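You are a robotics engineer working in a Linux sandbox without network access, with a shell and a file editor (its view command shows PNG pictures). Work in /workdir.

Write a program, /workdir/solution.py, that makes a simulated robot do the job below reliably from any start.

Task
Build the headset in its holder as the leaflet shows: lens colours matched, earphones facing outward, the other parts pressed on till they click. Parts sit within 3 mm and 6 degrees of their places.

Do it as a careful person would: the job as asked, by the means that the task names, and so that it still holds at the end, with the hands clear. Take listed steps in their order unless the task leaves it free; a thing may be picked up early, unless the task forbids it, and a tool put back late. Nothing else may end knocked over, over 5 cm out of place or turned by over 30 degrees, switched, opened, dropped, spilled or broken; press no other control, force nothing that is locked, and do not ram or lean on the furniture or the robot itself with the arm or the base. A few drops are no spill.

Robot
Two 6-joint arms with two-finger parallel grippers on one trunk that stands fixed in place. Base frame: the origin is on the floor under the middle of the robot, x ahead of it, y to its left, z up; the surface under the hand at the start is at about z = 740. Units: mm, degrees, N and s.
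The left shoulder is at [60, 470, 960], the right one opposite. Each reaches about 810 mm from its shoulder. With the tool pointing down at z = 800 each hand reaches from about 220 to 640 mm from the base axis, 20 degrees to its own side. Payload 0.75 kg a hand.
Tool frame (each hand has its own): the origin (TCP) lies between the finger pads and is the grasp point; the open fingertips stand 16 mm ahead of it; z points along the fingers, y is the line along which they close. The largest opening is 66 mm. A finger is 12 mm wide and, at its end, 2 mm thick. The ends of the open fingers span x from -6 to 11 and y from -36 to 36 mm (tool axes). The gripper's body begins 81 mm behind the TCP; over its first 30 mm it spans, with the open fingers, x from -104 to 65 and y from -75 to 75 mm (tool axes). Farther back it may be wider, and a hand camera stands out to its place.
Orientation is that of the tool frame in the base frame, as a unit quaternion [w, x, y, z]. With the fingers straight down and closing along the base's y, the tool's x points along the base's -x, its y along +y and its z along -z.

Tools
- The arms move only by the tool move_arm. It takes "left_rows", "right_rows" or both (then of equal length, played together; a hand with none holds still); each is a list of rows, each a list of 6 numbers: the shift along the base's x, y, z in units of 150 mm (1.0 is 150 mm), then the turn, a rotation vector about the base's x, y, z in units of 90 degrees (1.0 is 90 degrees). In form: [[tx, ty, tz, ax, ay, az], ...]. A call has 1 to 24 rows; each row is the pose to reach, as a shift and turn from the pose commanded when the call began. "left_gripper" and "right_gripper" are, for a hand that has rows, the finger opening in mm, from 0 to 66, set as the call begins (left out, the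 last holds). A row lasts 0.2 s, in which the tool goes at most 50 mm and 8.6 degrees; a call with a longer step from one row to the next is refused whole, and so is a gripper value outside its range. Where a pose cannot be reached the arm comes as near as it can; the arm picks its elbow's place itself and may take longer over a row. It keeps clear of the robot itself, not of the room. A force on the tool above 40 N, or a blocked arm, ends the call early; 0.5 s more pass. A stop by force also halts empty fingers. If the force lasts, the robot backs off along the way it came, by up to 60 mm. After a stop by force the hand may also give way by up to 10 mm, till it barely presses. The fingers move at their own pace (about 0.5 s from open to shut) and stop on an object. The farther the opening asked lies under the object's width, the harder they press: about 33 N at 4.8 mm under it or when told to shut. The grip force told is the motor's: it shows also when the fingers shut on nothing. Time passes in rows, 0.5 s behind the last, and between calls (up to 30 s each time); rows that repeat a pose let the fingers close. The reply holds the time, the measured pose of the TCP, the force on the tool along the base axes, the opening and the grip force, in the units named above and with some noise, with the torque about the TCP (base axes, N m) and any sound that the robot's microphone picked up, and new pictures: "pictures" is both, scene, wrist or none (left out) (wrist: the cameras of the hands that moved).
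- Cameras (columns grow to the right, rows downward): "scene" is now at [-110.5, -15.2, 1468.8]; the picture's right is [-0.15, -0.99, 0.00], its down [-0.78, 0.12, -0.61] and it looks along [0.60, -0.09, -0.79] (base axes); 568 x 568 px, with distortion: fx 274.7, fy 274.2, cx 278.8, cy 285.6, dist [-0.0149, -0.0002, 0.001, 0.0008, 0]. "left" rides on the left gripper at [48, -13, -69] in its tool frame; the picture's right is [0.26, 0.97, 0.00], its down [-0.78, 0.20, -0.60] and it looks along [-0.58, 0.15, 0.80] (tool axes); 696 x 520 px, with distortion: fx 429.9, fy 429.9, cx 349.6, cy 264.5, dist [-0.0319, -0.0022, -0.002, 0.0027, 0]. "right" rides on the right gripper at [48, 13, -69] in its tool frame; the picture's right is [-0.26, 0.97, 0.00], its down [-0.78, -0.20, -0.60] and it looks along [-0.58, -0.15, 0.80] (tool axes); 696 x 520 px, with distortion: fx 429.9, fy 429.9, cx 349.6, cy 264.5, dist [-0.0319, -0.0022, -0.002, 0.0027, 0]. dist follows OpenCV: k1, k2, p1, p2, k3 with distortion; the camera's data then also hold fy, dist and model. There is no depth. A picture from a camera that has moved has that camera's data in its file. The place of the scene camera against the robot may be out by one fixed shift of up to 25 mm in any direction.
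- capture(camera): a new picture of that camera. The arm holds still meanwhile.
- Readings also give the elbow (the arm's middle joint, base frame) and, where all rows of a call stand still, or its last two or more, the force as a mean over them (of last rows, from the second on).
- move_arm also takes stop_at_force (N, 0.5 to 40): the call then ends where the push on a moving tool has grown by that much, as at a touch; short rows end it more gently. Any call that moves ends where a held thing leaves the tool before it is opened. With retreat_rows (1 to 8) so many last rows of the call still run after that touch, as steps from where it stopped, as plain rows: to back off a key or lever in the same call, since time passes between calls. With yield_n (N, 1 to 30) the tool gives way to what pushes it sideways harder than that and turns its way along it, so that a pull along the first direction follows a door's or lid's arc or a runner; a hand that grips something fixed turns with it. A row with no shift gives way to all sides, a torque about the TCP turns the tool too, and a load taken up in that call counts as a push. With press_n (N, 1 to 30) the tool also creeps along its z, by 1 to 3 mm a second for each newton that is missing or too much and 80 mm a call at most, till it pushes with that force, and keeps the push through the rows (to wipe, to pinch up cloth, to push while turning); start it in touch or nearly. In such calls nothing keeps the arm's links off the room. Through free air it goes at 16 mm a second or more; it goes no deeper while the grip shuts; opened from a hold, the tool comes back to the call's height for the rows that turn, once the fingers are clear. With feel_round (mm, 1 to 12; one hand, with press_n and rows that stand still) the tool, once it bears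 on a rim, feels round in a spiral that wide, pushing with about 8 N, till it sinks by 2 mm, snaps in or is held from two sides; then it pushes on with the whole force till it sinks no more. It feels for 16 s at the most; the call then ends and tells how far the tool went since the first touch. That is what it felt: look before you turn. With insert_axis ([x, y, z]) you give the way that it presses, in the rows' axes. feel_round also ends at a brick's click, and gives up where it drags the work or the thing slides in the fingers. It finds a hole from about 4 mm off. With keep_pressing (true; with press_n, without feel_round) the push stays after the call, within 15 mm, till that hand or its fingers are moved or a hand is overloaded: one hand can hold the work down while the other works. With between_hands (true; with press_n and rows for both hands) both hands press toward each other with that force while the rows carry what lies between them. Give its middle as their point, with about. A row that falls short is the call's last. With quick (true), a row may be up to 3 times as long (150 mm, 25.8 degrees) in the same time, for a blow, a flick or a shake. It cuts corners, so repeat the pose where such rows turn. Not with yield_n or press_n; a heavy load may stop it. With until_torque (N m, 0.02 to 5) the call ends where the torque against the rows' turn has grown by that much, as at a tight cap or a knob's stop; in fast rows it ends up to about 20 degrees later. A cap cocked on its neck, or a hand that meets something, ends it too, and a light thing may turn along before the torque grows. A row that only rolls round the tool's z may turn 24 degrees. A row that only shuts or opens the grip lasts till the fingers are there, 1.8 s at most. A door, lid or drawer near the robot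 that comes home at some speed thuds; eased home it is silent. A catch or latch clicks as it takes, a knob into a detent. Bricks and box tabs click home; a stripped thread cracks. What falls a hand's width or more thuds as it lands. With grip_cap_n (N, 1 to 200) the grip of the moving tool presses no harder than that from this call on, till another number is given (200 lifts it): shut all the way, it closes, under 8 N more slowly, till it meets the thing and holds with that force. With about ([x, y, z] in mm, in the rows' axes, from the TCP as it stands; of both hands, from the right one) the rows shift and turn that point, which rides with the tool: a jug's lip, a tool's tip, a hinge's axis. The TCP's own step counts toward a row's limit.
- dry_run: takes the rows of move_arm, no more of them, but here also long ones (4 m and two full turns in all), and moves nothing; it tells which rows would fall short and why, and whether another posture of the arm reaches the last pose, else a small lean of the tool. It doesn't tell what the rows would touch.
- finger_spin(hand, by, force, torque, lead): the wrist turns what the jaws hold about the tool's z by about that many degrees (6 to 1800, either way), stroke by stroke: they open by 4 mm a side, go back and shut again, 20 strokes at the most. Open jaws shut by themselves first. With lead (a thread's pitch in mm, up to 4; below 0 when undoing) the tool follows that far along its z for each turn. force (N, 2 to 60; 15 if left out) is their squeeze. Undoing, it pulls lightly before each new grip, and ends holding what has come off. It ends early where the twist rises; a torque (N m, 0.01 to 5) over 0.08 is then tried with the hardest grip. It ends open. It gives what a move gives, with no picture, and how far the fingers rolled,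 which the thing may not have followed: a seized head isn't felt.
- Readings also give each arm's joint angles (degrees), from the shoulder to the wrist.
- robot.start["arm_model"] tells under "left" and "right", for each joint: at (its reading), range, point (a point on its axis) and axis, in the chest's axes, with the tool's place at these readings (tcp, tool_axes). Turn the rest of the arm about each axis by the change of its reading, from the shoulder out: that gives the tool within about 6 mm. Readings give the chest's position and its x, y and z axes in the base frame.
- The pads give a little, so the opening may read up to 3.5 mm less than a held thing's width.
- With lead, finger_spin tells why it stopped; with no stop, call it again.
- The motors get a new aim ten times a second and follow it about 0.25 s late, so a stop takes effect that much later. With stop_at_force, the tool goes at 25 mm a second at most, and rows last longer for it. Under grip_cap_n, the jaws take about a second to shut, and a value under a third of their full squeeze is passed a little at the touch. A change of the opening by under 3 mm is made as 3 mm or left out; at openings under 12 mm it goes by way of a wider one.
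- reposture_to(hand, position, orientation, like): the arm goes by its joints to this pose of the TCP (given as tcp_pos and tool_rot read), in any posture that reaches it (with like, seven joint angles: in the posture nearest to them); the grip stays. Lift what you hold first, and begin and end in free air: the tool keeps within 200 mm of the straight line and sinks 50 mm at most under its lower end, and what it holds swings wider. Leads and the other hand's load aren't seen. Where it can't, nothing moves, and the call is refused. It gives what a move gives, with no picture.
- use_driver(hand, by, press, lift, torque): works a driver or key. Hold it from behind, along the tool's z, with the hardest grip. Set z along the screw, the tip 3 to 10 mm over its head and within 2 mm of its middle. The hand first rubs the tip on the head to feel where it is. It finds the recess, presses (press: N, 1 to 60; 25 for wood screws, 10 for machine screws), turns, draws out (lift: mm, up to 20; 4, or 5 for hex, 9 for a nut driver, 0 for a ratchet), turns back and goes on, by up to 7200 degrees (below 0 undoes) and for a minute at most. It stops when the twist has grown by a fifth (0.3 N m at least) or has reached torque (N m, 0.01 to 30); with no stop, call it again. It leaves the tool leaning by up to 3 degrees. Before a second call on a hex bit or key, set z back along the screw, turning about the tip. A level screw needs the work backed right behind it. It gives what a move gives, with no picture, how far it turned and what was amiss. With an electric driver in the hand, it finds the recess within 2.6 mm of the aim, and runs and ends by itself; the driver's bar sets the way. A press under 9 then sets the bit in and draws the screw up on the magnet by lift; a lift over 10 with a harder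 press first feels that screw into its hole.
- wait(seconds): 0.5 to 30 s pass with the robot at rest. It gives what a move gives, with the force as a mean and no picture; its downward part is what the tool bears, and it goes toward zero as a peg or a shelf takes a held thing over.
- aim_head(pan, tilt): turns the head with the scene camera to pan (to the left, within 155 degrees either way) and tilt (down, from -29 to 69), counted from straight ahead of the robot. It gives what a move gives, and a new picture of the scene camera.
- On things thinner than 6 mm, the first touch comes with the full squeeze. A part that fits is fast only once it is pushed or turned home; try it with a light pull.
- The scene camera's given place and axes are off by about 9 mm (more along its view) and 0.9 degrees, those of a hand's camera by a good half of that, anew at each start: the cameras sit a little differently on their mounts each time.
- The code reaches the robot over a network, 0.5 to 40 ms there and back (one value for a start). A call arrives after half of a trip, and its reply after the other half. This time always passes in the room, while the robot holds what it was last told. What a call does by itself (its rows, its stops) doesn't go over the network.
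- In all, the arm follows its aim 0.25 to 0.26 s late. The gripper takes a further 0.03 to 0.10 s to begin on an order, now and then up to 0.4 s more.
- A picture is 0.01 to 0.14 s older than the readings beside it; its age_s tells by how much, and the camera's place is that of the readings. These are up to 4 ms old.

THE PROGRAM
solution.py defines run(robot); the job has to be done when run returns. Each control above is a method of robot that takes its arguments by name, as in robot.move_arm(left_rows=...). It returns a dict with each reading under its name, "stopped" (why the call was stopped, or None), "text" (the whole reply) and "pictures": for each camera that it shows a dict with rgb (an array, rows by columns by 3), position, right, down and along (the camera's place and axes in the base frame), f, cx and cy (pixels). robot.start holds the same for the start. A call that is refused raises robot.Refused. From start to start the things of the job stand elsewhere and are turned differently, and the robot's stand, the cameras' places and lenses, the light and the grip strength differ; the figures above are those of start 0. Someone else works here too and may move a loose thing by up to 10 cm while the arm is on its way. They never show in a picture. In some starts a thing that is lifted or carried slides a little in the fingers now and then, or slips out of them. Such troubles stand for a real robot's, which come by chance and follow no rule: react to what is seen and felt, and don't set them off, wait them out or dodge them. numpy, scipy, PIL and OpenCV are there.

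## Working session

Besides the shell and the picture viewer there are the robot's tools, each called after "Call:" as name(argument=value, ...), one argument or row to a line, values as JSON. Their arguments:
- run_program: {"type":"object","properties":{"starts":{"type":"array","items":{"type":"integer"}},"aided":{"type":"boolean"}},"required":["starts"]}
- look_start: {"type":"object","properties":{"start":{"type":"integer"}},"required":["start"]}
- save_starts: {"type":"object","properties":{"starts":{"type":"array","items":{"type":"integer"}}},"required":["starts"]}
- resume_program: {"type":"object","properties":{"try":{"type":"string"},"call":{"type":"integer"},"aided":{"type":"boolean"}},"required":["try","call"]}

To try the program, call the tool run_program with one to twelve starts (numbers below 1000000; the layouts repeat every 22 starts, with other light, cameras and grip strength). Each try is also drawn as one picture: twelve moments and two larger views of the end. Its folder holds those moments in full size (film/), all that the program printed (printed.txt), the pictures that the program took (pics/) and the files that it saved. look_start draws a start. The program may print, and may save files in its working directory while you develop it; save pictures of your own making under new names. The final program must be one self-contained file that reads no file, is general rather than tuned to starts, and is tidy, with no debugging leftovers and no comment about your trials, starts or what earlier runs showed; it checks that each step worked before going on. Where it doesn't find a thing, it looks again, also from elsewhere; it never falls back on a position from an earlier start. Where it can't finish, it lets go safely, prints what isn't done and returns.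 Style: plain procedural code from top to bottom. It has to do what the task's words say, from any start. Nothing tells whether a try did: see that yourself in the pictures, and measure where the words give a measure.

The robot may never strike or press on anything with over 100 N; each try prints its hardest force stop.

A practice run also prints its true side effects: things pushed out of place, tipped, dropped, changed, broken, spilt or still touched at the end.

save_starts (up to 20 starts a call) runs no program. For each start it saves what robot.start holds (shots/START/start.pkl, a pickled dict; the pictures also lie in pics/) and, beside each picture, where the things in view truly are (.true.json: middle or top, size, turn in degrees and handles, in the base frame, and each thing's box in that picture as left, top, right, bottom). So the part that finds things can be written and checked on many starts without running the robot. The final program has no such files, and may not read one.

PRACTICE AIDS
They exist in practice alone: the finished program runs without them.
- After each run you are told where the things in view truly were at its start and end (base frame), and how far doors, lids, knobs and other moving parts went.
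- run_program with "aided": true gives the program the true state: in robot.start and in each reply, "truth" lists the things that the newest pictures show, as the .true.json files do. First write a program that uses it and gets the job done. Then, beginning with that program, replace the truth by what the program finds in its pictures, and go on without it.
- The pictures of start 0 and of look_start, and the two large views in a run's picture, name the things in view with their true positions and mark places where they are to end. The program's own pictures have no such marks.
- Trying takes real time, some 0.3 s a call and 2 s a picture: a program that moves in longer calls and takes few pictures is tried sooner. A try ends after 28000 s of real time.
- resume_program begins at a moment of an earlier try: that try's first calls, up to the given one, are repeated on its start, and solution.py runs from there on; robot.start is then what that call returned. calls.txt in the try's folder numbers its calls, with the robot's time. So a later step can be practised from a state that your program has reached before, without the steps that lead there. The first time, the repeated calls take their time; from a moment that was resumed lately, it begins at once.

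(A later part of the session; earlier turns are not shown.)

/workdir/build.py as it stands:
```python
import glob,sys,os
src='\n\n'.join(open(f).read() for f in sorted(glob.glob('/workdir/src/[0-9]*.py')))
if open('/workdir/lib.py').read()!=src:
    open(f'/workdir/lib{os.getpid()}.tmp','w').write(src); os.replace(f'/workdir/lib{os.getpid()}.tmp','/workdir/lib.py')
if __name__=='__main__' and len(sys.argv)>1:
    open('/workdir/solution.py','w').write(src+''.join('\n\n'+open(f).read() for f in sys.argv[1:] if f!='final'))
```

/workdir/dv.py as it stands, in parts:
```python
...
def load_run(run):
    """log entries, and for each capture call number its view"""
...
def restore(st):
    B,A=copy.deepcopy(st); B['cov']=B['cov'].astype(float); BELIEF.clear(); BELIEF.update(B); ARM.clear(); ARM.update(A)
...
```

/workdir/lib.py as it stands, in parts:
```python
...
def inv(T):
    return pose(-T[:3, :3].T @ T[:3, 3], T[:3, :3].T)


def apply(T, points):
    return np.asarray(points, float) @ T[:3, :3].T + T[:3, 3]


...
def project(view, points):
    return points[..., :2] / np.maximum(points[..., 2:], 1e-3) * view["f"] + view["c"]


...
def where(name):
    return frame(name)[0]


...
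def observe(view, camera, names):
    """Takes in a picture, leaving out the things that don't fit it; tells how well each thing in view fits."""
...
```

```bash
cd /workdir; cat src/91rake.py src/92run.py dbg.py summ.py dv.py
```

```text
# ---------------------------------------------------------------- parts that no hand can get at


def hardship(name, T, solids):
    return min(room(hand, name, T, solids).min() for hand in HANDS)


def loose_parts():
    return [name for name in known() if name in PARTS and BELIEF["parent"][name] is None]


def best_stroke(name):
    """The easiest way to push a part over the table with a strap arm until a hand can take it.
    Gives its cost, the strap arm, the hand, the grasp's index, the strap arm's first pose and the push."""
    T, later, cleared, best = where(name), obstacles_by_then(name), obstacles_by_then(name, *loose_parts()), (np.inf,)
    straps = [strap for strap in known() if "strap arm" in strap and BELIEF["parent"][strap] == "holder"]
    takes = {(strap, hand): 2 * room(hand, strap, where(strap), obstacles(strap)) for strap in straps for hand in HANDS}
    points, centre = placed(T, skin(MODELS[name], 0)), middle(name, T) * [1, 1, 0]
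    for heading in (turn("z", angle) for angle in range(0, 360, 10)):
        way = heading[:3, 0]
        behind = centre + way * (((points[:, :3] - centre) @ way).min() - 11) + (TABLE + 4) * Z
        for length in range(25, 150, 12):
            if clearance((points + np.r_[length * way, 0])[None], obstacles(name), 0) < 1 or not on_table(centre + length * way, 90):
                break
            there = hardship(name, pose(length * way) @ T, cleared) + length / 60
            if there < min(best[0], 8):
                there = min(there + 4, hardship(name, pose(length * way) @ T, later) + length / 60)
            for (strap, hand), tilt, twin in itertools.product(takes, (0, -15, 15), (0, 180)) if there < min(best[0], 12) else ():
                start, push = pose(behind) @ heading @ turn("y", tilt) @ turn("z", twin), (length + 8) * way
                ends, solids = np.array([start, pose(push) @ start]), obstacles(strap)
                if clearance(placed(ends, skin(STRAP, 0)), obstacles(strap, name), 0).min() > 4:
                    cost = there + takes[strap, hand] + sum(room(hand, strap, end, solids, 30, 0) for end in ends) + abs(tilt) / 30
                    best = min(best, (cost.min(), strap, hand, cost.argmin(), start, push), key=lambda entry: entry[0])
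    return best


def rake(robot, name):
    """Pushes a part to where a hand can take it, with a strap arm for a stick."""
    cost, *stroke = best_stroke(name)
    if not np.isfinite(cost):
        raise Trouble(f"no hand can get at the {name}")
    strap, hand, index, start, push = stroke
    take(robot, strap, hand, index)
    travel(robot, hand, nearest_reading(hand, tool_for(strap, None, start, 35)))
    check_grip(robot, strap, hand)
    settle(robot, hand, tool_for(strap, None, start, 8), 2, 2)
    settle(robot, hand, tool_for(strap, None, start), 1.5, 2)
    for share in np.linspace(0, 1, 2 + int(norm(push) / 30))[1:]:
        glide(robot, hand, tool_for(strap, None, pose(share * push) @ start), 5)
    believe(name, None, pose(push * (1 - 8 / norm(push))) @ where(name), [5, 5, 0.2, 0.3, 0.3, 10])
    glide(robot, hand, tool_for(strap, None, pose(push * (1 - 6 / norm(push))) @ start, 40), free=False)
    put_back(robot, strap, hand)
    find_again(robot, name)


def make_room(robot, name):
    """Makes a part easier to take: sets aside a loose part that is in the way, or else rakes it out."""
    for near in sorted(loose_parts(), key=lambda near: norm(where(near)[:3, 3] - where(name)[:3, 3]))[1:5]:
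        if hardship(name, where(name), obstacles(name, near)) < 5 and set_aside(robot, near):
            return
    rake(robot, name)


def set_aside(robot, name):
    """Moves a part to a free place from which it is easily built in; tells whether it could."""
    cost, hand, index, _, T = next_move(name, True)
    if np.isfinite(cost):
        take(robot, name, hand, index)
        set_down(robot, name, hand, T)
    return np.isfinite(cost)
# ---------------------------------------------------------------- the job


def free_hands(robot):
    """Brings both hands into free air with nothing in them."""
    for hand in HANDS:
        name = held_by(hand)
        if clicked(name):
            let_go(robot, name, hand, "body")
        elif name and ARM[hand]["width"] > 2:
            glide(robot, hand, pose((PARTS[name]["depth"] + 15) * Z) @ where(hand), free=False)
            put_back(robot, name, hand)
        elif norm(ARM[hand]["q"] - PARKED) > 5:
            grip(robot, hand, min(ARM[hand]["width"] + 12, 66))
            glide(robot, hand, backed_off(where(hand), 45), free=False)
            if name:
                MODELS[name] = PARTS[name]["model"]
                find_again(robot, name)


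def keep_within_reach(robot, name):
    """Moves a part at the outset, if it would be too hard to get at when its turn comes."""
    later = hardship(name, where(name), obstacles_by_then(name))
    if later > hardship(name, where(name), obstacles(name)) + 3:
        set_aside(robot, name)
    elif not np.isfinite(later):
        make_room(robot, name)


def press_home(robot, name):
    """Presses a part that hasn't clicked yet and, if something has popped out, the parts before it too."""
    so_far = CLICKING[:CLICKING.index(name) + 1]
    for pressed in so_far[::-1] if HEARD["pops"] else [name]:
        if not clicked(name):
            press_with_fingertips(robot, pressed)
    if not clicked(name):
        raise Trouble(f"the {name} doesn't click")
    HEARD["pops"] = 0


def build_in(robot, name):
    """Brings a part from wherever it lies to its place, and presses it home."""
    for _ in range(6):
        if BELIEF["parent"][name] == "body":
            break
        cost, hand, index, parent, T = next_move(name)
        if not np.isfinite(cost):
            make_room(robot, name)
            continue
        take(robot, name, hand, index)
        (fit if parent else set_down)(robot, name, hand, T)
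        TRIED.clear()
    if BELIEF["parent"][name] != "body":
        raise Trouble(f"the {name} hasn't come to its place")
    if name in CLICKING:
        press_home(robot, name)


def persist(robot, step, name, tries):
    """Does a step with a part, and after a trouble finds the part anew and tries again; gives the last trouble if it fails."""
    trouble = None
    for _ in range(tries):
        try:
            if trouble:
                free_hands(robot)
            if name not in known() or trouble and not clicked(name):
                find_again(robot, name)
            step(robot, name)
            return None
        except (Trouble, robot.Refused) as error:
            trouble = error
    return trouble


def run(robot):
    begin_belief(robot.start)
    left_to_do = list(PARTS)
    try:
        survey(robot)
        for name in PARTS:
            persist(robot, keep_within_reach, name, 3)
        for name in PARTS:
            trouble = persist(robot, build_in, name, 6)
            if trouble:
                raise trouble
            left_to_do.remove(name)
    except (Trouble, robot.Refused) as trouble:
        print(f"Not done: {', '.join(left_to_do)} ({trouble}).")
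    try:
        if left_to_do:
            free_hands(robot)
        for hand in HANDS:
            park(robot, hand)
    except (Trouble, robot.Refused) as trouble:
        print(f"The hands aren't clear: {trouble}.")
# ---- development only
import pickle,time,os,traceback
np.set_printoptions(precision=2,suppress=True,linewidth=200)
LOG=[]; NOTE=[]
class Spy:
    def __init__(s,r): s.r=r; s.start=r.start; s.Refused=r.Refused; s.n=0; s.last=r.start; s.clock=r.start['clock']; s.keep('start',{},r.start)
    def keep(s,k,a,rep):
        LOG.append(('call',s.n,k,a,{x:(v if x!='pictures' else {c:{y:w for y,w in p.items() if y!='rgb'} for c,p in v.items()}) for x,v in rep.items()},{h:ARM[h].get('aim') for h in ARM}))
    def __getattr__(s,k):
        def f(**a):
            s.n+=1; rep=getattr(s.r,k)(**a); s.keep(k,a,rep); s.last=rep; s.clock=rep.get('clock',s.clock)
            if rep.get('heard') or rep.get('stopped'): note('  !',k,rep.get('heard',''),rep.get('stopped') or '')
            return rep
        return f
SPY=[None]
def note(*a):
    NOTE.append(f"[{SPY[0].n} {SPY[0].clock:.0f}] "+' '.join(str(x) for x in a))
    if a[0]!='obs': open('notes.txt','w').write('\n'.join(NOTE)+'\n')
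def small():
    B=copy.deepcopy(BELIEF); B['cov']=B['cov'].astype(np.float32); return B,copy.deepcopy(ARM)
_observe=observe
def observe(view,camera,names):
    st=small(); f=_observe(view,camera,names)
    LOG.append(('observe',SPY[0].n,camera,names,st,f)); note('obs',camera,{k[:14]:round(v,2) for k,v in f.items()}); return f
def finish():
    pickle.dump(LOG,open('log.pkl','wb')); open('notes.txt','w').write('\n'.join(NOTE)+'\n')
def wrap(fn):
    def run(robot):
        SPY[0]=Spy(robot)
        try: fn(SPY[0])
        except Exception: note(traceback.format_exc()); print(traceback.format_exc()[-600:])
        note('END',HEARD); finish()
    return run
def mark(tag): LOG.append(('mark',SPY[0].n,tag,small(),dict(BARE),copy.deepcopy((HEARD,TAKEN_FROM)))); note('MARK',tag)
def resume(robot):
    """load the mark whose call fits robot.start best"""
    import glob
    def sig(r):
        return np.r_[r['left_tcp_pos'],r['right_tcp_pos'],r['clock']*.02]
    best=None
    for run in open('/workdir/RUNS').read().split():
        L=pickle.load(open(f'/workdir/runs/{run}/log.pkl','rb')); last=None
        for e in L:
            if e[0]=='call' and 'left_tcp_pos' in e[4]: last=e[4]
            if e[0]=='mark':
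                d=norm(sig(last)-sig(robot.start))
                if best is None or d<=best[0]: best=(d,run,e)
    d,run,e=best; B,A=copy.deepcopy(e[3]); B['cov']=B['cov'].astype(float); BELIEF.update(B); ARM.update(A); BARE.update(e[4])
    TAKEN_FROM.update(e[5][1]); HEARD.update(e[5][0] if isinstance(e[5][0],dict) else {'clicks':len(e[5][0])})
    note('resumed',run,e[1],e[2],round(d,2)); return e[2]
def trz(name):
    ts=[t for t in (SPY[0].last.get('truth') or []) if t['name'] in name]
    if name in BELIEF['parent'] and len(ts)>1: c=middle(name,where(name)); ts=[min(ts,key=lambda t:norm(c-t['centre']))]
    return ' '.join(f"<{t['centre'][0]:.0f},{t['centre'][1]:.0f},{t['centre'][2]:.0f} y{t['yaw']:.0f} t{t['tilt']} f{t['foot_top_z'][0]:.0f}>" for t in ts)
CUR={}
def state(n):
    if n not in BELIEF['parent']: return 'unknown '+trz(n)
    o=off_by(n,CUR['T']).round(1) if CUR.get('name')==n and 'T' in CUR and BELIEF['parent'][n] else middle(n,where(n)).round(0)
    return f"{o} {trz(n)} {trz('headset body')}"
def spy(fn,pre=None,post=None):
    def g(*a,**k):
        if pre: pre(*a,**k)
        r=fn(*a,**k)
        if post: post(r,*a,**k)
        return r
    return g
def _ins(robot,name,hand,T): CUR.update(name=name,T=T); note('INSERT',name,hand,'lean',int(np.degrees(np.arccos(-tool_for(name,'body',T)[2,2]))),reading_for(hand,tool_for(name,'body',T)).round())
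insert=spy(insert,_ins)
bear=spy(bear,None,lambda r,robot,hand,tools,forces,point:note('  bear',hand[0],round(-forces[-1][2]),np.round(ARM[hand]['force']),state(held_by(hand) or CUR['poke'])))
catch=spy(catch,lambda robot,name,hand,T,way:note(' catch',way.round(1)))
check_grip=spy(check_grip,None,lambda r,robot,name,hand:note(' grip',round(r,2),ARM[hand]['width'],state(name)))
let_go=spy(let_go,None,lambda r,robot,name,hand,parent:note(' let go',state(name)))
def _take(robot,name,hand,i): CUR.clear(); note('TAKE',name,hand,i,'lean',int(np.degrees(np.arccos(-(where(name)@PARTS[name]['grasps'][i])[2,2]))))
take=spy(take,_take)
press_with_fingertips=spy(press_with_fingertips,lambda robot,name:(CUR.update(poke=name),note('POKE',name)))
next_move=spy(next_move,None,lambda r,name,early=False:note('PLAN',name,round(float(r[0]),2),r[1],r[2],r[3],r[4][:3,3].round(0),'early'*early))
best_stroke=spy(best_stroke,None,lambda r,name:note('STROKE',name,r[:4],r[5:] ))
find_again=spy(find_again,lambda robot,name:(CUR.clear(),note('FIND',name,state(name))),lambda r,robot,name:note(' found',state(name),'tilt',int(np.degrees(np.arccos(min(1,where(name)[2,2]))))))
put_back=spy(put_back,lambda robot,name,hand:note('PUT BACK',name))
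build_in=spy(build_in,lambda robot,name:mark('build '+name) if not(BELIEF['parent'][name]=='body' and (clicked(name) or 'ear' in name)) else 0)
class Trouble(Exception):
    def __init__(s,m): super().__init__(m); note('TROUBLE',m)
_begin,_survey,_keep=begin_belief,survey,keep_within_reach
def begin_belief(start):
    if start['clock']<=1: _begin(start)
def survey(robot):
    if robot.start['clock']>1:
        CUR['resumed']=RES[0]=resume(robot)
    else:
        _survey(robot); note('missing',[n for n in PARTS if n not in known()]); mark('surveyed')
RES=['surveyed']
def keep_within_reach(robot,name):
    if RES[0]=='surveyed': _keep(robot,name)
run=wrap(run)
import sys,re,glob
for f in sorted(glob.glob(f'runs/{sys.argv[1]}*/notes.txt')):
    print('==',f.split('/')[1]); out=[]; 
    for l in open(f):
        m=re.match(r'\[(\d+) (\d+)\] (.*)',l)
        if not m: print(l.rstrip()[:160]); continue
        n,t,s=m.groups(); s=s.strip()
        if s.startswith('obs'): continue
        if s.startswith('MARK'): out.append('\n['+n+'] '+s[5:].replace('build ','')+':')
        elif s.startswith('PLAN'): w=s.split(); k=[i for i,x in enumerate(w) if x in('left','right')][-1]; out.append(f"P{w[k-1]}{w[k][0]}{'' if w[k+2]=='body' else '>table'}{'(early '+' '.join(w[1:k-1])+')' if 'early' in s else ''}")
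        elif s.startswith('TAKE'): out.append('T'+s.split()[-1])
        elif s.startswith('INSERT'): out.append('I'+s.split('lean')[1].split()[0])
        elif s.startswith('catch'): out.append('c')
        elif s.startswith('grip'): out.append('g'+s.split()[1][1:])
        elif s.startswith('bear'): out.append(s.split()[2]) if int(s.split()[2])>9 else 0
        elif s.startswith('!'): out.append('!'+s.split(None,2)[2][:70])
        elif s.startswith('let go'): pass
        else: out.append(f'{{{n} {s[:110]}}}')
    print(' '.join(out))
import build
from lib import *
import lib,pickle,json,time
from dev import draw,tile
np.set_printoptions(precision=2,suppress=True,linewidth=190)
def shot(s):
    d=pickle.load(open(f'shots/{s}/start.pkl','rb')); T={}
    for c in ['scene','left','right']:
        for t in json.load(open(f'shots/{s}/pics/000_{c}.true.json'))['things']: T[(t['name'],tuple(t['centre']))]=t
    return d,list(T.values())
def overlay(view,cam,names=None,sc=1,crop=None):
    members,scene,up=scene_of(cam)
    e=outline(view,scene,up,[i for i,n in enumerate(members) if n and (names is None or n in names)],5)
    tr=None
    if len(e['pixels']):
        s,a=edge_matches(view,e,3); tr=pull(s,a,np.zeros(len(s)),1)[1]
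    im=draw(view,e,sc,tr,crop)
    return im[::-1,::-1].copy() if cam=='scene camera' else im
def featim(view,rot=True):
    f=view['features']; im=f@np.array([[0,160,0],[255,255,255],[255,0,0],[0,128,255]],np.float32)+(1-view['free'])[...,None]*[60,0,60]
    im=np.clip(im,0,255).astype(np.uint8)
    return im[::-1,::-1].copy() if rot else im
import glob,cv2
def load_run(run):
    """log entries, and for each capture call number its view"""
    L=pickle.load(open(f'runs/{run}/log.pkl','rb'))
    files={c:sorted(glob.glob(f'runs/{run}/pics/*_{c}.png'),key=lambda f:int(f.split('/')[-1].split('_')[0])) for c in('left','right','scene')}
    pics={}
    for e in L:
        if e[0]=='call':
            for c,p in (e[4].get('pictures') or {}).items():
                if files[c]: pics[e[1],c]=(files[c].pop(0),p)
    def view(n,c):
        c=c.split()[0]
        while (n,c) not in pics: n-=1
        f,p=pics[n,c]; return prepare({**p,'rgb':cv2.imread(f)[...,::-1]})
    return L,view
def restore(st):
    B,A=copy.deepcopy(st); B['cov']=B['cov'].astype(float); BELIEF.clear(); BELIEF.update(B); ARM.clear(); ARM.update(A)
def truths(L,n=10**9):
    T={}
    for e in L:
        if e[0]=='call' and e[1]<=n:
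            for t in e[4].get('truth') or []: T[t['name'],tuple(np.round(np.array(t['centre'])/8))]=t
    return list(T.values())
def centre(name):
    p=MODELS[name]['points']; return apply(where(name),(p.min(0)+p.max(0))/2)
def world(s):
    """belief set from the truth of a saved start"""
    d,TR=shot(s); begin_belief(d)
    for h in HANDS: ARM[h]['q']=PARKED.copy()
    b=[t for t in TR if t['name']=='headset body'][0]
    believe('body',None,pose([*b['centre'][:2],740]),[0]*6); believe('holder','body',np.eye(4),[0]*6)
    for n,x in (('left strap arm',-80),('right strap arm',-20)): believe(n,'holder',pose([x,-178,4]),[0]*6)
    l=[t for t in TR if t['name']=='leaflet']
    believe('leaflet',None,pose([*l[0]['centre'][:2],740])@turn('z',l[0]['yaw']+90)@pose([-86,0,0]) if l else pose([b['centre'][0]+200,b['centre'][1],740]),[0]*6)
    for t in TR:
        n=t['name']
        if n=='earphone': n='right earphone' if 'left earphone' in known() else 'left earphone'
        if n in PARTS:
            T=turn('z',t['yaw'])@rests(n)[0]; believe(n,None,pose(np.r_[(t['centre']-middle(n,T))[:2],740])@T,[0]*6)
    BARE['planes']=ConvexHull([where(n)[:2,3] for n in known() if n!='leaflet']).equations
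    return [n for n in PARTS if n not in known()]
def lean_of(T): return int(np.degrees(np.arccos(np.clip(-T[2,2],-1,1))))
```

```bash
cd /workdir; python3 summ.py 019_start8 | cut -c1-3000 | head -30; cat t_n8.py; cat ov.py; cat t_strap.py
```

```text
== 019_start8
{47 missing ['nose guard']} 
[47] surveyed: {47 FIND nose guard unknown <387,-143,749 y97 t78 f740>} {63 found [238. 196. 747.] <387,-143,749 y97 t78 f740> <497,35,777 y-90 t0 f748> tilt 89} 
[63] nose guard: P9.62l>table T0 {65 TROUBLE the nose guard isn't where it was} {67 FIND nose guard [238. 196. 747.] <387,-143,749 y97 t78 f740> <497,35,777 y-90 t0 f748>} {83 found [237. 192. 747.] <387,-143,749 y97 t78 f740> <497,35,777 y-90 t0 f748> tilt 89} 
[83] nose guard: P9.62l>table T0 {85 TROUBLE the nose guard isn't where it was} {87 FIND nose guard [237. 192. 747.] <387,-143,749 y97 t78 f740> <497,35,777 y-90 t0 f748>} {103 found [237. 199. 747.] <387,-143,749 y97 t78 f740> <497,35,777 y-90 t0 f748> tilt 89} 
[103] nose guard: P9.8l>table T15 {105 TROUBLE the nose guard isn't where it was} {107 FIND nose guard [237. 199. 747.] <387,-143,749 y97 t78 f740> <497,35,777 y-90 t0 f748>} {123 found [243. 185. 751.] <387,-143,749 y97 t78 f740> <497,35,777 y-90 t0 f748> tilt 90} 
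[123] nose guard: P14.98l>table T37 {125 TROUBLE the nose guard isn't where it was} {127 FIND nose guard [243. 185. 751.] <387,-143,749 y97 t78 f740> <497,35,777 y-90 t0 f748>} {143 found [243. 182. 750.] <387,-143,749 y97 t78 f740> <497,35,777 y-90 t0 f748> tilt 113} 
[143] nose guard: Pinfl P4.33l>table(early orange lens barrel) T0 g.65 g.65 Pinfl P4.32l>table(early orange lens barrel) T0 g.59 g.6 Pinfl P4.35l>table(early orange lens barrel) T0 g.61 g.61 Pinfl P4.31l>table(early orange lens barrel) T0 g.67 g.66 Pinfl P4.3l>table(early orange lens barrel) T0 g.63 g.63 Pinfl P4.33l>table(early orange lens barrel) T0 g.58 g.56 {250 TROUBLE the nose guard hasn't come to its place} {252 FIND nose guard [243. 182. 750.] <387,-143,749 y97 t78 f740> <497,35,777 y-90 t0 f748>} {268 found [243. 183. 750.] <387,-143,749 y97 t78 f740> <497,35,777 y-90 t0 f748> tilt 113} 
[268] nose guard: Pinfl P4.34l>table(early orange lens barrel) T0 g.6 g.6 Pinfl P4.31l>table(early orange lens barrel) T0 g.64 g.62 Pinfl P4.33l>table(early orange lens barrel) T0 g.67 g.66 Pinfl P4.38l>table(early orange lens barrel) T7 g.69 g.69 Pinfl P4.38l>table(early orange lens barrel) T7 g.7 g.7 Pinfl P4.37l>table(early orange lens barrel) T7 g.66 g.66 {379 TROUBLE the nose guard hasn't come to its place} {382 END {'clicks': 0, 'pops': 0}}
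from dv import *
L,view=load_run('019_start8'); name='nose guard'
for n in (12,14,18,40,63):
    e=[e for e in L if e[0]=='observe' and e[1]==n][0]; restore(e[4]); v=view(n,e[2]); observe(v,e[2],e[3]); forget(name)
    survey_picture(v,e[2]); g=guesses(v,e[2],name,rests(name))
    out=[]
    for sc,T in g[:3]:
        b=copy.deepcopy(BELIEF); r=[]
        for loose in (0,1):
            lay(name,e[2],T)
            if loose: doubt(name,[0,0,1.5,7,7,0],middle(name,where(name)))
            f=fit_picture(v,e[2],[name]).get(name,0); r+=[round(f,2),round(overlap(v,where(e[2]),MODELS[name],where(name),0)[0],2),int(np.degrees(np.arccos(where(name)[2,2])))]
            BELIEF.update(copy.deepcopy(b))
        out.append(f"{sc:.2f}{middle(name,T)[:2].round()}t{int(np.degrees(np.arccos(T[2,2])))}{r}")
    print(n,*out)
# ov.py out run:call[:refit] ... -> overlays of the belief before (or after refit) at observe calls
from dv import *
import sys
ims=[]; cache={}
for a in sys.argv[2:]:
    run,n,*opt=a.split(':'); n=int(n)
    if run not in cache: cache[run]=load_run(run)
    L,view=cache[run]
    e=[e for e in L if e[0]=='observe' and e[1]==n][0]; restore(e[4]); v=view(n,e[2])
    f=e[5]
    if BELIEF["parent"].get("face cushion") in HANDS: G=BELIEF["pose"]["face cushion"]; MODELS["face cushion"]=cushion_model(inv(G)@np.diag([1,.76,1,1])@G)
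    else: MODELS["face cushion"]=PARTS["face cushion"]["model"]
    if "d" in opt: [doubt(held_by(h),SLIP*2,PAD) for h in HANDS if held_by(h)]
    if 'f' in opt: f=fit_picture(v,e[2],e[3])
    if 'o' in opt: f=observe(v,e[2],e[3])
    im=overlay(v,e[2]) if 'raw' not in opt else np.clip(v['rgb'][...,::-1],0,255).astype(np.uint8)
    if 'g' in opt: im=(255*(im/255.)**.5).astype(np.uint8)
    cv2.putText(im,a,(5,15),0,.5,(0,255,255)); ims.append(im); print(a,{k:round(x,2) for k,x in f.items()})
while len(ims)%2 and len(ims)>1: ims.append(0*ims[0])
cv2.imwrite(sys.argv[1],np.vstack([np.hstack(ims[i:i+2]) for i in range(0,len(ims),2)]))
from dv import *
import re,sys
P=PARTS['left strap arm']
for f in sorted(sum((glob.glob(f'runs/{p}*/notes.txt') for p in sys.argv[1:]),[])):
    L=[l for l in open(f) if ' obs ' not in l]
    for i,l in enumerate(L):
        m=re.search(r'TAKE (\w+ strap arm) (\w+) (\d+) lean (\d+)',l)
        if m and 'INSERT' in L[i+2] and 'catch' in L[i+4]:
            G=P['grasps'][int(m[3])]; cam=apply(G,[48,-13 if m[2]=='left' else 13,-69])
            print(f.split('/')[1][4:],m[2][0],'z',int(apply(G,PAD)[2]+.5),'w',P['widths'][int(m[3])],'lean',m[4],'cam',cam.round(),' tilts',[re.search(r' t(\d+)',x)[1] for x in L[i+3:i+10] if ' t' in x and '<' in x], 'z',re.findall(r'\[(.*?)\]',L[i+7])[-1][:16])
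```

```bash
cd /workdir; python3 summ.py 018 | cut -c1-600; python3 summ.py 019 | grep -v '^$' | cut -c1-420 | grep -E '^==|TROUBLE|FIND|missing'
```

```text
== 018_start1
{41 missing []} 
[41] surveyed: {41 STROKE nose guard (np.float64(9.652827796884964), 'left strap arm', 'left', np.int64(283)) (array([ 0., 81.,  } T52 g.76 g.58 {61 PUT BACK left strap arm} I51 g.77 c g.75 g.78 {78 FIND nose guard [653. 211. 747.] <643,214,747 y-179 t90 f740> <547,85,777 y-90 t0 f748>} {80 found [648. 210. 747.] <643,214,747 y-179 t90 f740> <547,85,777 y-90 t0 f748> tilt 89} 
[80] nose guard: P13.45l>table T14 g.57 g.71 P7.36l>table T45 g.6 g.68 P2.41l T14 g.68 I15 g.47 c g.54 12 !snap 18 g.56 
[141] blue lens barrel: P1.37l T14 g.68 I14 g.64 c g.69 12 18 24 !snap 30 g.7 
[170] orange lens barrel: P2.47l T22 g.73 I21 g.7 c g.64 12 18 24 !snap 30 g.62 
[201] blue lens ring: P3.33l T30 g.7 I29 g.78 c g.81 12 !snap 18 g.8 
[229] orange lens ring: P3.25l T29 g.62 I28 g.7 c g.73 12 18 24 !snap 30 g.71 
[260] face cushion: P2.81l T22 g.6 I22 g.42 c g.52 g.52 {287 POKE face cushion} 10 !snap 10 
[303] left strap arm: P3.72l T45 g.74 I44 g.76 c g.68 12 !snap 18 g.64 
[333] right strap arm: P3.7r T44 g.72 I44 g.71 c g.62 12 18 24 !snap 30 g.61 
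[366] left earphone: P1.48l T14 g.72 I14 g.73 c g.69 g.64 
[393] right earphone: P4.13r T45 g.65 I44 g.71 c g.74 g.58 
[423] head band: P5.64r>table T23 g.56 g.51 P3.02l T6 g.58 I90 g.43 c g.51 !snap 12 g.52 
[474] strap dial: P3.37l T30 g.77 I29 g.77 c g.71 12 18 24 !snap 30 g.71 {507 END 10}
== 018_start2
{47 missing ['right earphone']} 
[47] surveyed: {47 FIND right earphone unknown <448,-373,758 y10 t0 f740> <337,-417,758 y-110 t0 f740>} {73 found [ 445. -381.  758.] <448,-373,758 y10 t0 f740> <497,-115,777 y-90 t0 f748> tilt 0} 
[73] nose guard: P6.09r>table T45 {76 TROUBLE the nose guard isn't where it was} {78 FIND nose guard [394. -82. 747.] <348,-80,747 y-13 t90 f740> <497,-115,777 y-90 t0 f748>} {80 found [347. -87. 747.] <348,-80,747 y-13 t90 f740> <497,-115,777 y-90 t0 f748> tilt 89} 
[80] nose guard: P6.09r>table T44 g.64 g.65 P0.66r T0 g.54 I3 g.55 c g.65 !snap 12 g.62 
[123] blue lens barrel: P0.87r T7 g.58 I7 g.46 c g.46 12 18 !snap 24 g.56 
[152] orange lens barrel: P0.31r T0 g.52 I1 g.54 c g.5 12 !snap 18 g.52 
[178] blue lens ring: P1.89r T7 g.78 I7 g.67 c g.75 12 18 !snap 24 g.74 
[209] orange lens ring: P1.09r T0 g.71 I1 g.6 c g.65 12 18 24 !snap 30 g.63 
[239] face cushion: P3.72l>table T15 g.67 g.63 P1.15r T7 g.7 I9 g.47 c g.49 g.52 {287 POKE face cushion} !snap 10 
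[302] left strap arm: P1.74r T29 g.68 I29 g.74 c g.72 12 18 24 30 !snap 35 g.74 
[334] right strap arm: P0.58r T0 g.74 I0 g.62 c g.7 12 !snap 18 g.71 
[363] left earphone: P1.97r T29 g.76 I29 g.67 c g.63 g.66 
[389] right earphone: P0.45r T0 g.72 I0 g.7 c g.69 g.7 
[415] head band: P3.02r T7 g.64 I90 !stopped in row 9 (right hand): the held thing left the tool; the comma {429 TROUBLE the right arm stopped: stopped in row 9 (right hand): the held thing left the tool; the commanded pose} {431 FIND head band [ 511. -357.  949.] <525,-437,761 y133 t83 f732> <498,-116,777 y-90 t0 f748>} {433 found [ 520. -447.  760.] <525,-437,761 y133 t83 f732> <498,-116,777 y-90 t0 f748> tilt 82} {433 FIND head band [ 520. -447.  760.] <525,-437,761 y133 t83 f732> <498,-116,777 y-90 t0 f748>} {435 found [ 520. -447.  760.] <525,-437,761 y133 t83 f732> <498,-116,777 y-90 t0 
[435] head band: P3.02r T7 g.66 I88 g.62 c g.61 12 18 !snap 24 g.63 
[468] strap dial: P1.62r T15 g.72 I16 g.73 c g.61 12 g.64 g.71 c g.64 12 18 24 !snap 30 g.69 {518 END 10}
== 018_start4
{47 missing ['orange lens barrel']} 
[47] surveyed: {47 FIND orange lens barrel unknown <406,184,753 y154 t0 f740>} {65 found [403. 185. 753.] <406,184,753 y154 t0 f740> <597,35,777 y-90 t0 f748> tilt 0} 
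[65] nose guard: P10.18r>table T37 g.72 g.71 P5.86l T37 g.64 I34 g.52 c g.55 12 18 24 !snap 30 !pop g.6 
[114] blue lens barrel: P3.14l T29 g.79 I29 g.7 c g.66 12 18 24 !snap 30 g.68 
[143] orange lens barrel: P5.02l T37 g.81 I37 g.69 c g.7 12 18 24 !snap 30 g.73 
[173] blue lens ring: P5.75l T37 g.76 I37 g.82 c g.78 12 18 24 30 !snap 35 g.8 
[206] orange lens ring: P5.35l T45 g.81 I44 g.76 c g.76 12 18 24 !snap 30 g.75 
[235] face cushion: P5.54l T30 g.48 I30 g.51 c g.47 g.47 {264 POKE face cushion} 10 !snap 10 
[280] left strap arm: P11.51r>table T90 g.66 g.47 P5.82l T32 g.82 I59 g.7 c g.51 12 18 !snap 24 g.58 
[336] right strap arm: P3.45r T45 g.74 I45 g.53 c g.56 12 !snap 18 g.61 
[366] left earphone: P4.57r>table T0 g.63 g.65 P2.54l T29 g.66 I29 g.56 c g.57 g.45 
[415] right earphone: P6.2l>table T15 g.56 g.63 P3.94r T44 {435 TROUBLE the right earphone isn't where it was} {437 FIND right earphone [409.  30. 758.] <506,32,758 y16 t0 f740> <598,34,777 y-90 t0 f748>} {440 found [503.  35. 758.] <506,32,758 y16 t0 f740> <598,34,777 y-90 t0 f748> tilt 0} 
[440] right earphone: P7.13l>table T22 g.62 g.64 P3.94r T44 g.63 I45 g.64 c g.6 g.5 
[484] head band: P8.58r>table T37 g.55 g.43 {503 FIND head band [411.  91. 760.] <417,84,761 y-165 t83 f732> <598,34,777 y-90 t0 f748>} {506 found [414.  86. 760.] <417,84,761 y-165 t83 f732> <598,34,777 y-90 t0 f748> tilt 82} P3.03l T7 g.43 I90 g.59 c g.58 12 18 !snap 24 g.55 
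[539] strap dial: P9.06r>table T37 g.59 g.74 P5.16l T44 g.76 I44 g.59 c g.28 12 18 24 !snap 30 g.34 {589 END 10}
== 018_start6
{41 missing []} 
[41] surveyed: 
[41] nose guard: P8.1l>table T37 g.72 g.51 P3.2l T22 g.66 I26 g.57 c g.63 12 !snap 18 g.69 
[85] blue lens barrel: P1.83l T22 g.73 I21 g.67 c g.69 12 18 !snap 24 g.68 
[115] orange lens barrel: P3.02l T29 g.79 I29 g.66 c g.63 12 18 24 !snap 30 g.66 
[146] blue lens ring: P2.78l T22 g.67 I21 g.77 c g.72 12 18 24 30 !snap 35 g.78 
[178] orange lens ring: P3.81l T29 g.65 I30 g.76 c g.76 12 18 24 !snap 30 g.76 
[208] face cushion: P2.95l T22 g.55 I22 g.45 c g.45 g.43 {232 POKE face cushion} !snap 10 
[249] left strap arm: P6.09l T60 g.59 I60 g.48 c g.57 12 !snap 18 g.55 
[279] right strap arm: P2.16r T29 g.72 I29 g.67 c g.59 12 18 !snap 24 g.61 
[313] left earphone: P2.18l T30 g.68 I31 g.6 c g.48 g.46 
[342] right earphone: P2.87r T37 g.66 I37 g.65 c g.61 g.48 
[371] head band: P3.12r T17 g.57 I90 g.57 c g.57 12 18 !snap 24 g.56 
[400] strap dial: P5.79r T52 g.71 I52 g.67 c g.44 12 18 24 !snap 30 g.44 {431 END 10}
== 019_start14
{41 missing []} 
[457] strap dial: P4.9l T45 {461 TROUBLE the strap dial isn't where it was} {463 FIND strap dial [562. 211. 746.] <586,270,747 y74 t0 f740> <546,-16,777 y-90 t0 f748>} {465 found [578. 276. 747.] <586,270,747 y74 t0 f740> <546,-16,777 y-90 t0 f748> tilt 0} 
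== 019_start15
{47 missing ['blue lens barrel']} 
[47] surveyed: {47 FIND blue lens barrel unknown <364,45,753 y-145 t0 f740>} {62 found [364.  44. 753.] <364,45,753 y-145 t0 f740> <547,-15,777 y-90 t0 f748> tilt 0} {62 STROKE strap dial (np.float64(7.5820222597339875), 'right strap arm', 'right', np.int64(209)) (array([ -0., -6} T37 g.78 g.79 {83 PUT BACK right strap arm} I37 g.78 c g.79 g.78 {100 FIND strap dial [ 659. -149.  747.] <658,-151,747 y-75 t0 f740> <547
[406] left earphone: P5.02r>table T0 {409 TROUBLE the left earphone isn't where it was} {411 FIND left earphone [ 375. -277.  758.] <422,-318,758 y0 t0 f740> <546,-15,777 y-90 t0 f748>} {413 found [ 424. -317.  758.] <422,-318,758 y0 t0 f740> <546,-15,777 y-90 t0 f748> tilt 0} 
== 019_start18
{41 missing []} 
[41] surveyed: {41 STROKE nose guard (np.float64(7.782954711347311), 'left strap arm', 'left', np.int64(89)) (array([ 7.81, 44.32} T37 g.6 g.64 {61 PUT BACK left strap arm} I37 g.61 c g.61 g.65 {77 FIND nose guard [633. 102. 747.] <630,113,747 y136 t90 f740> <497,85,777 y-90 t0 f748>} {79 found [632. 106. 747.] <630,113,747 y136 t90 f740> <497,85,777 y-90 t0 f748> tilt 89} 
[257] face cushion: P2.78l T15 {259 TROUBLE the face cushion isn't where it was} {261 FIND face cushion [454. 288. 758.] <454,358,759 y119 t0 f740> <496,86,777 y-90 t0 f748>} {263 found [458. 353. 759.] <454,358,759 y119 t0 f740> <496,86,777 y-90 t0 f748> tilt 0} 
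== 019_start19
{47 missing []} 
[47] surveyed: {47 STROKE blue lens ring (np.float64(11.853750810791464), 'left strap arm', 'right', np.int64(209)) (array([ 27.7} T37 g.75 g.74 {65 PUT BACK left strap arm} I37 g.72 c g.75 g.74 {81 FIND blue lens ring [629. -68. 745.] <632,-73,745 y-116 t0 f740> <497,-15,777 y-90 t0 f748>} {83 found [629. -69. 745.] <632,-73,745 y-116 t0 f740> <497,-15,777 y-90 t0 f748> tilt 0} 
[289] left strap arm: P5.15l T53 g.74 I53 g.8 c g.81 12 g.79 g.8 c g.8 12 g.8 g.77 c g.79 12 g.78 g.79 c g.78 12 g.77 g.77 {356 TROUBLE the left strap arm doesn't go in} {357 PUT BACK left strap arm} I55 g.71 {360 TROUBLE the left strap arm doesn't go in} {361 PUT BACK left strap arm} I56 g.7 {363 TROUBLE the left strap arm doesn't go in} {364 PUT BACK left strap arm} I56 g.7 c g.71 g.71 g.71 {378 TROUBLE the left st
== 019_start3
{41 missing []} 
[41] surveyed: {41 STROKE blue lens ring (np.float64(8.40376460422075), 'left strap arm', 'right', np.int64(78)) (array([ 40.5 , } T44 g.64 g.63 {58 PUT BACK left strap arm} I45 g.64 c g.63 g.61 {73 FIND blue lens ring [ 657. -106.  745.] <650,-105,745 y15 t0 f740> <497,-65,777 y-90 t0 f748>} {75 found [ 656. -106.  745.] <650,-105,745 y15 t0 f740> <497,-65,777 y-90 t0 f748> tilt 0} P4.07r>table(early right earphone)
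== 019_start5
{41 missing []} 
[175] orange lens ring: P2.94l T22 {177 TROUBLE the orange lens ring isn't where it was} {179 FIND orange lens ring [378. 111. 745.] <313,85,745 y-157 t0 f740> <496,36,777 y-90 t0 f748>} {181 found [310.  86. 745.] <313,85,745 y-157 t0 f740> <496,36,777 y-90 t0 f748> tilt 0} 
== 019_start8
{47 missing ['nose guard']} 
[47] surveyed: {47 FIND nose guard unknown <387,-143,749 y97 t78 f740>} {63 found [238. 196. 747.] <387,-143,749 y97 t78 f740> <497,35,777 y-90 t0 f748> tilt 89} 
[63] nose guard: P9.62l>table T0 {65 TROUBLE the nose guard isn't where it was} {67 FIND nose guard [238. 196. 747.] <387,-143,749 y97 t78 f740> <497,35,777 y-90 t0 f748>} {83 found [237. 192. 747.] <387,-143,749 y97 t78 f740> <497,35,777 y-90 t0 f748> tilt 89} 
[83] nose guard: P9.62l>table T0 {85 TROUBLE the nose guard isn't where it was} {87 FIND nose guard [237. 192. 747.] <387,-143,749 y97 t78 f740> <497,35,777 y-90 t0 f748>} {103 found [237. 199. 747.] <387,-143,749 y97 t78 f740> <497,35,777 y-90 t0 f748> tilt 89} 
[103] nose guard: P9.8l>table T15 {105 TROUBLE the nose guard isn't where it was} {107 FIND nose guard [237. 199. 747.] <387,-143,749 y97 t78 f740> <497,35,777 y-90 t0 f748>} {123 found [243. 185. 751.] <387,-143,749 y97 t78 f740> <497,35,777 y-90 t0 f748> tilt 90} 
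[123] nose guard: P14.98l>table T37 {125 TROUBLE the nose guard isn't where it was} {127 FIND nose guard [243. 185. 751.] <387,-143,749 y97 t78 f740> <497,35,777 y-90 t0 f748>} {143 found [243. 182. 750.] <387,-143,749 y97 t78 f740> <497,35,777 y-90 t0 f748> tilt 113} 
[143] nose guard: Pinfl P4.33l>table(early orange lens barrel) T0 g.65 g.65 Pinfl P4.32l>table(early orange lens barrel) T0 g.59 g.6 Pinfl P4.35l>table(early orange lens barrel) T0 g.61 g.61 Pinfl P4.31l>table(early orange lens barrel) T0 g.67 g.66 Pinfl P4.3l>table(early orange lens barrel) T0 g.63 g.63 Pinfl P4.33l>table(early orange lens barrel) T0 g.58 g.56 {250 TROUBLE the nose guard hasn't come to its place} {2
[268] nose guard: Pinfl P4.34l>table(early orange lens barrel) T0 g.6 g.6 Pinfl P4.31l>table(early orange lens barrel) T0 g.64 g.62 Pinfl P4.33l>table(early orange lens barrel) T0 g.67 g.66 Pinfl P4.38l>table(early orange lens barrel) T7 g.69 g.69 Pinfl P4.38l>table(early orange lens barrel) T7 g.7 g.7 Pinfl P4.37l>table(early orange lens barrel) T7 g.66 g.66 {379 TROUBLE the nose guard hasn't come to its place} {382
== 019_start9
{43 missing []} 
```

```bash
cd /workdir; export OMP_NUM_THREADS=1; cat > t_n9.py <<'E'
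from dv import *
L,view=load_run('019_start8'); name='nose guard'
ims=[]
for e in [e for e in L if e[0]=='observe' and e[1]<=63 and e[2]!='scene camera' and len(e[3])>1]:
    n=e[1]; restore(e[4]); v=view(n,e[2]); observe(v,e[2],e[3])
    p=project(v,apply(inv(where(e[2])),apply(where('body'),np.array([387-497,-143-35,9.]))))
    if (p>20).all() and (p<v['size']-20).all():
        c=cv2.getRectSubPix(np.clip(v['rgb'][...,::-1],0,255).astype(np.uint8),(100,100),tuple(map(float,p)))
        c=cv2.resize(c,None,fx=3,fy=3,interpolation=cv2.INTER_CUBIC); cv2.putText(c,f'{n} {e[2][0]}',(5,15),0,.5,(0,255,255)); ims.append(c)
while len(ims)%4: ims.append(0*ims[0])
cv2.imwrite('v/a.png',np.vstack([np.hstack(ims[i:i+4]) for i in range(0,len(ims),4)]))
E
python3 t_n9.py
```

```text
(no output)
```

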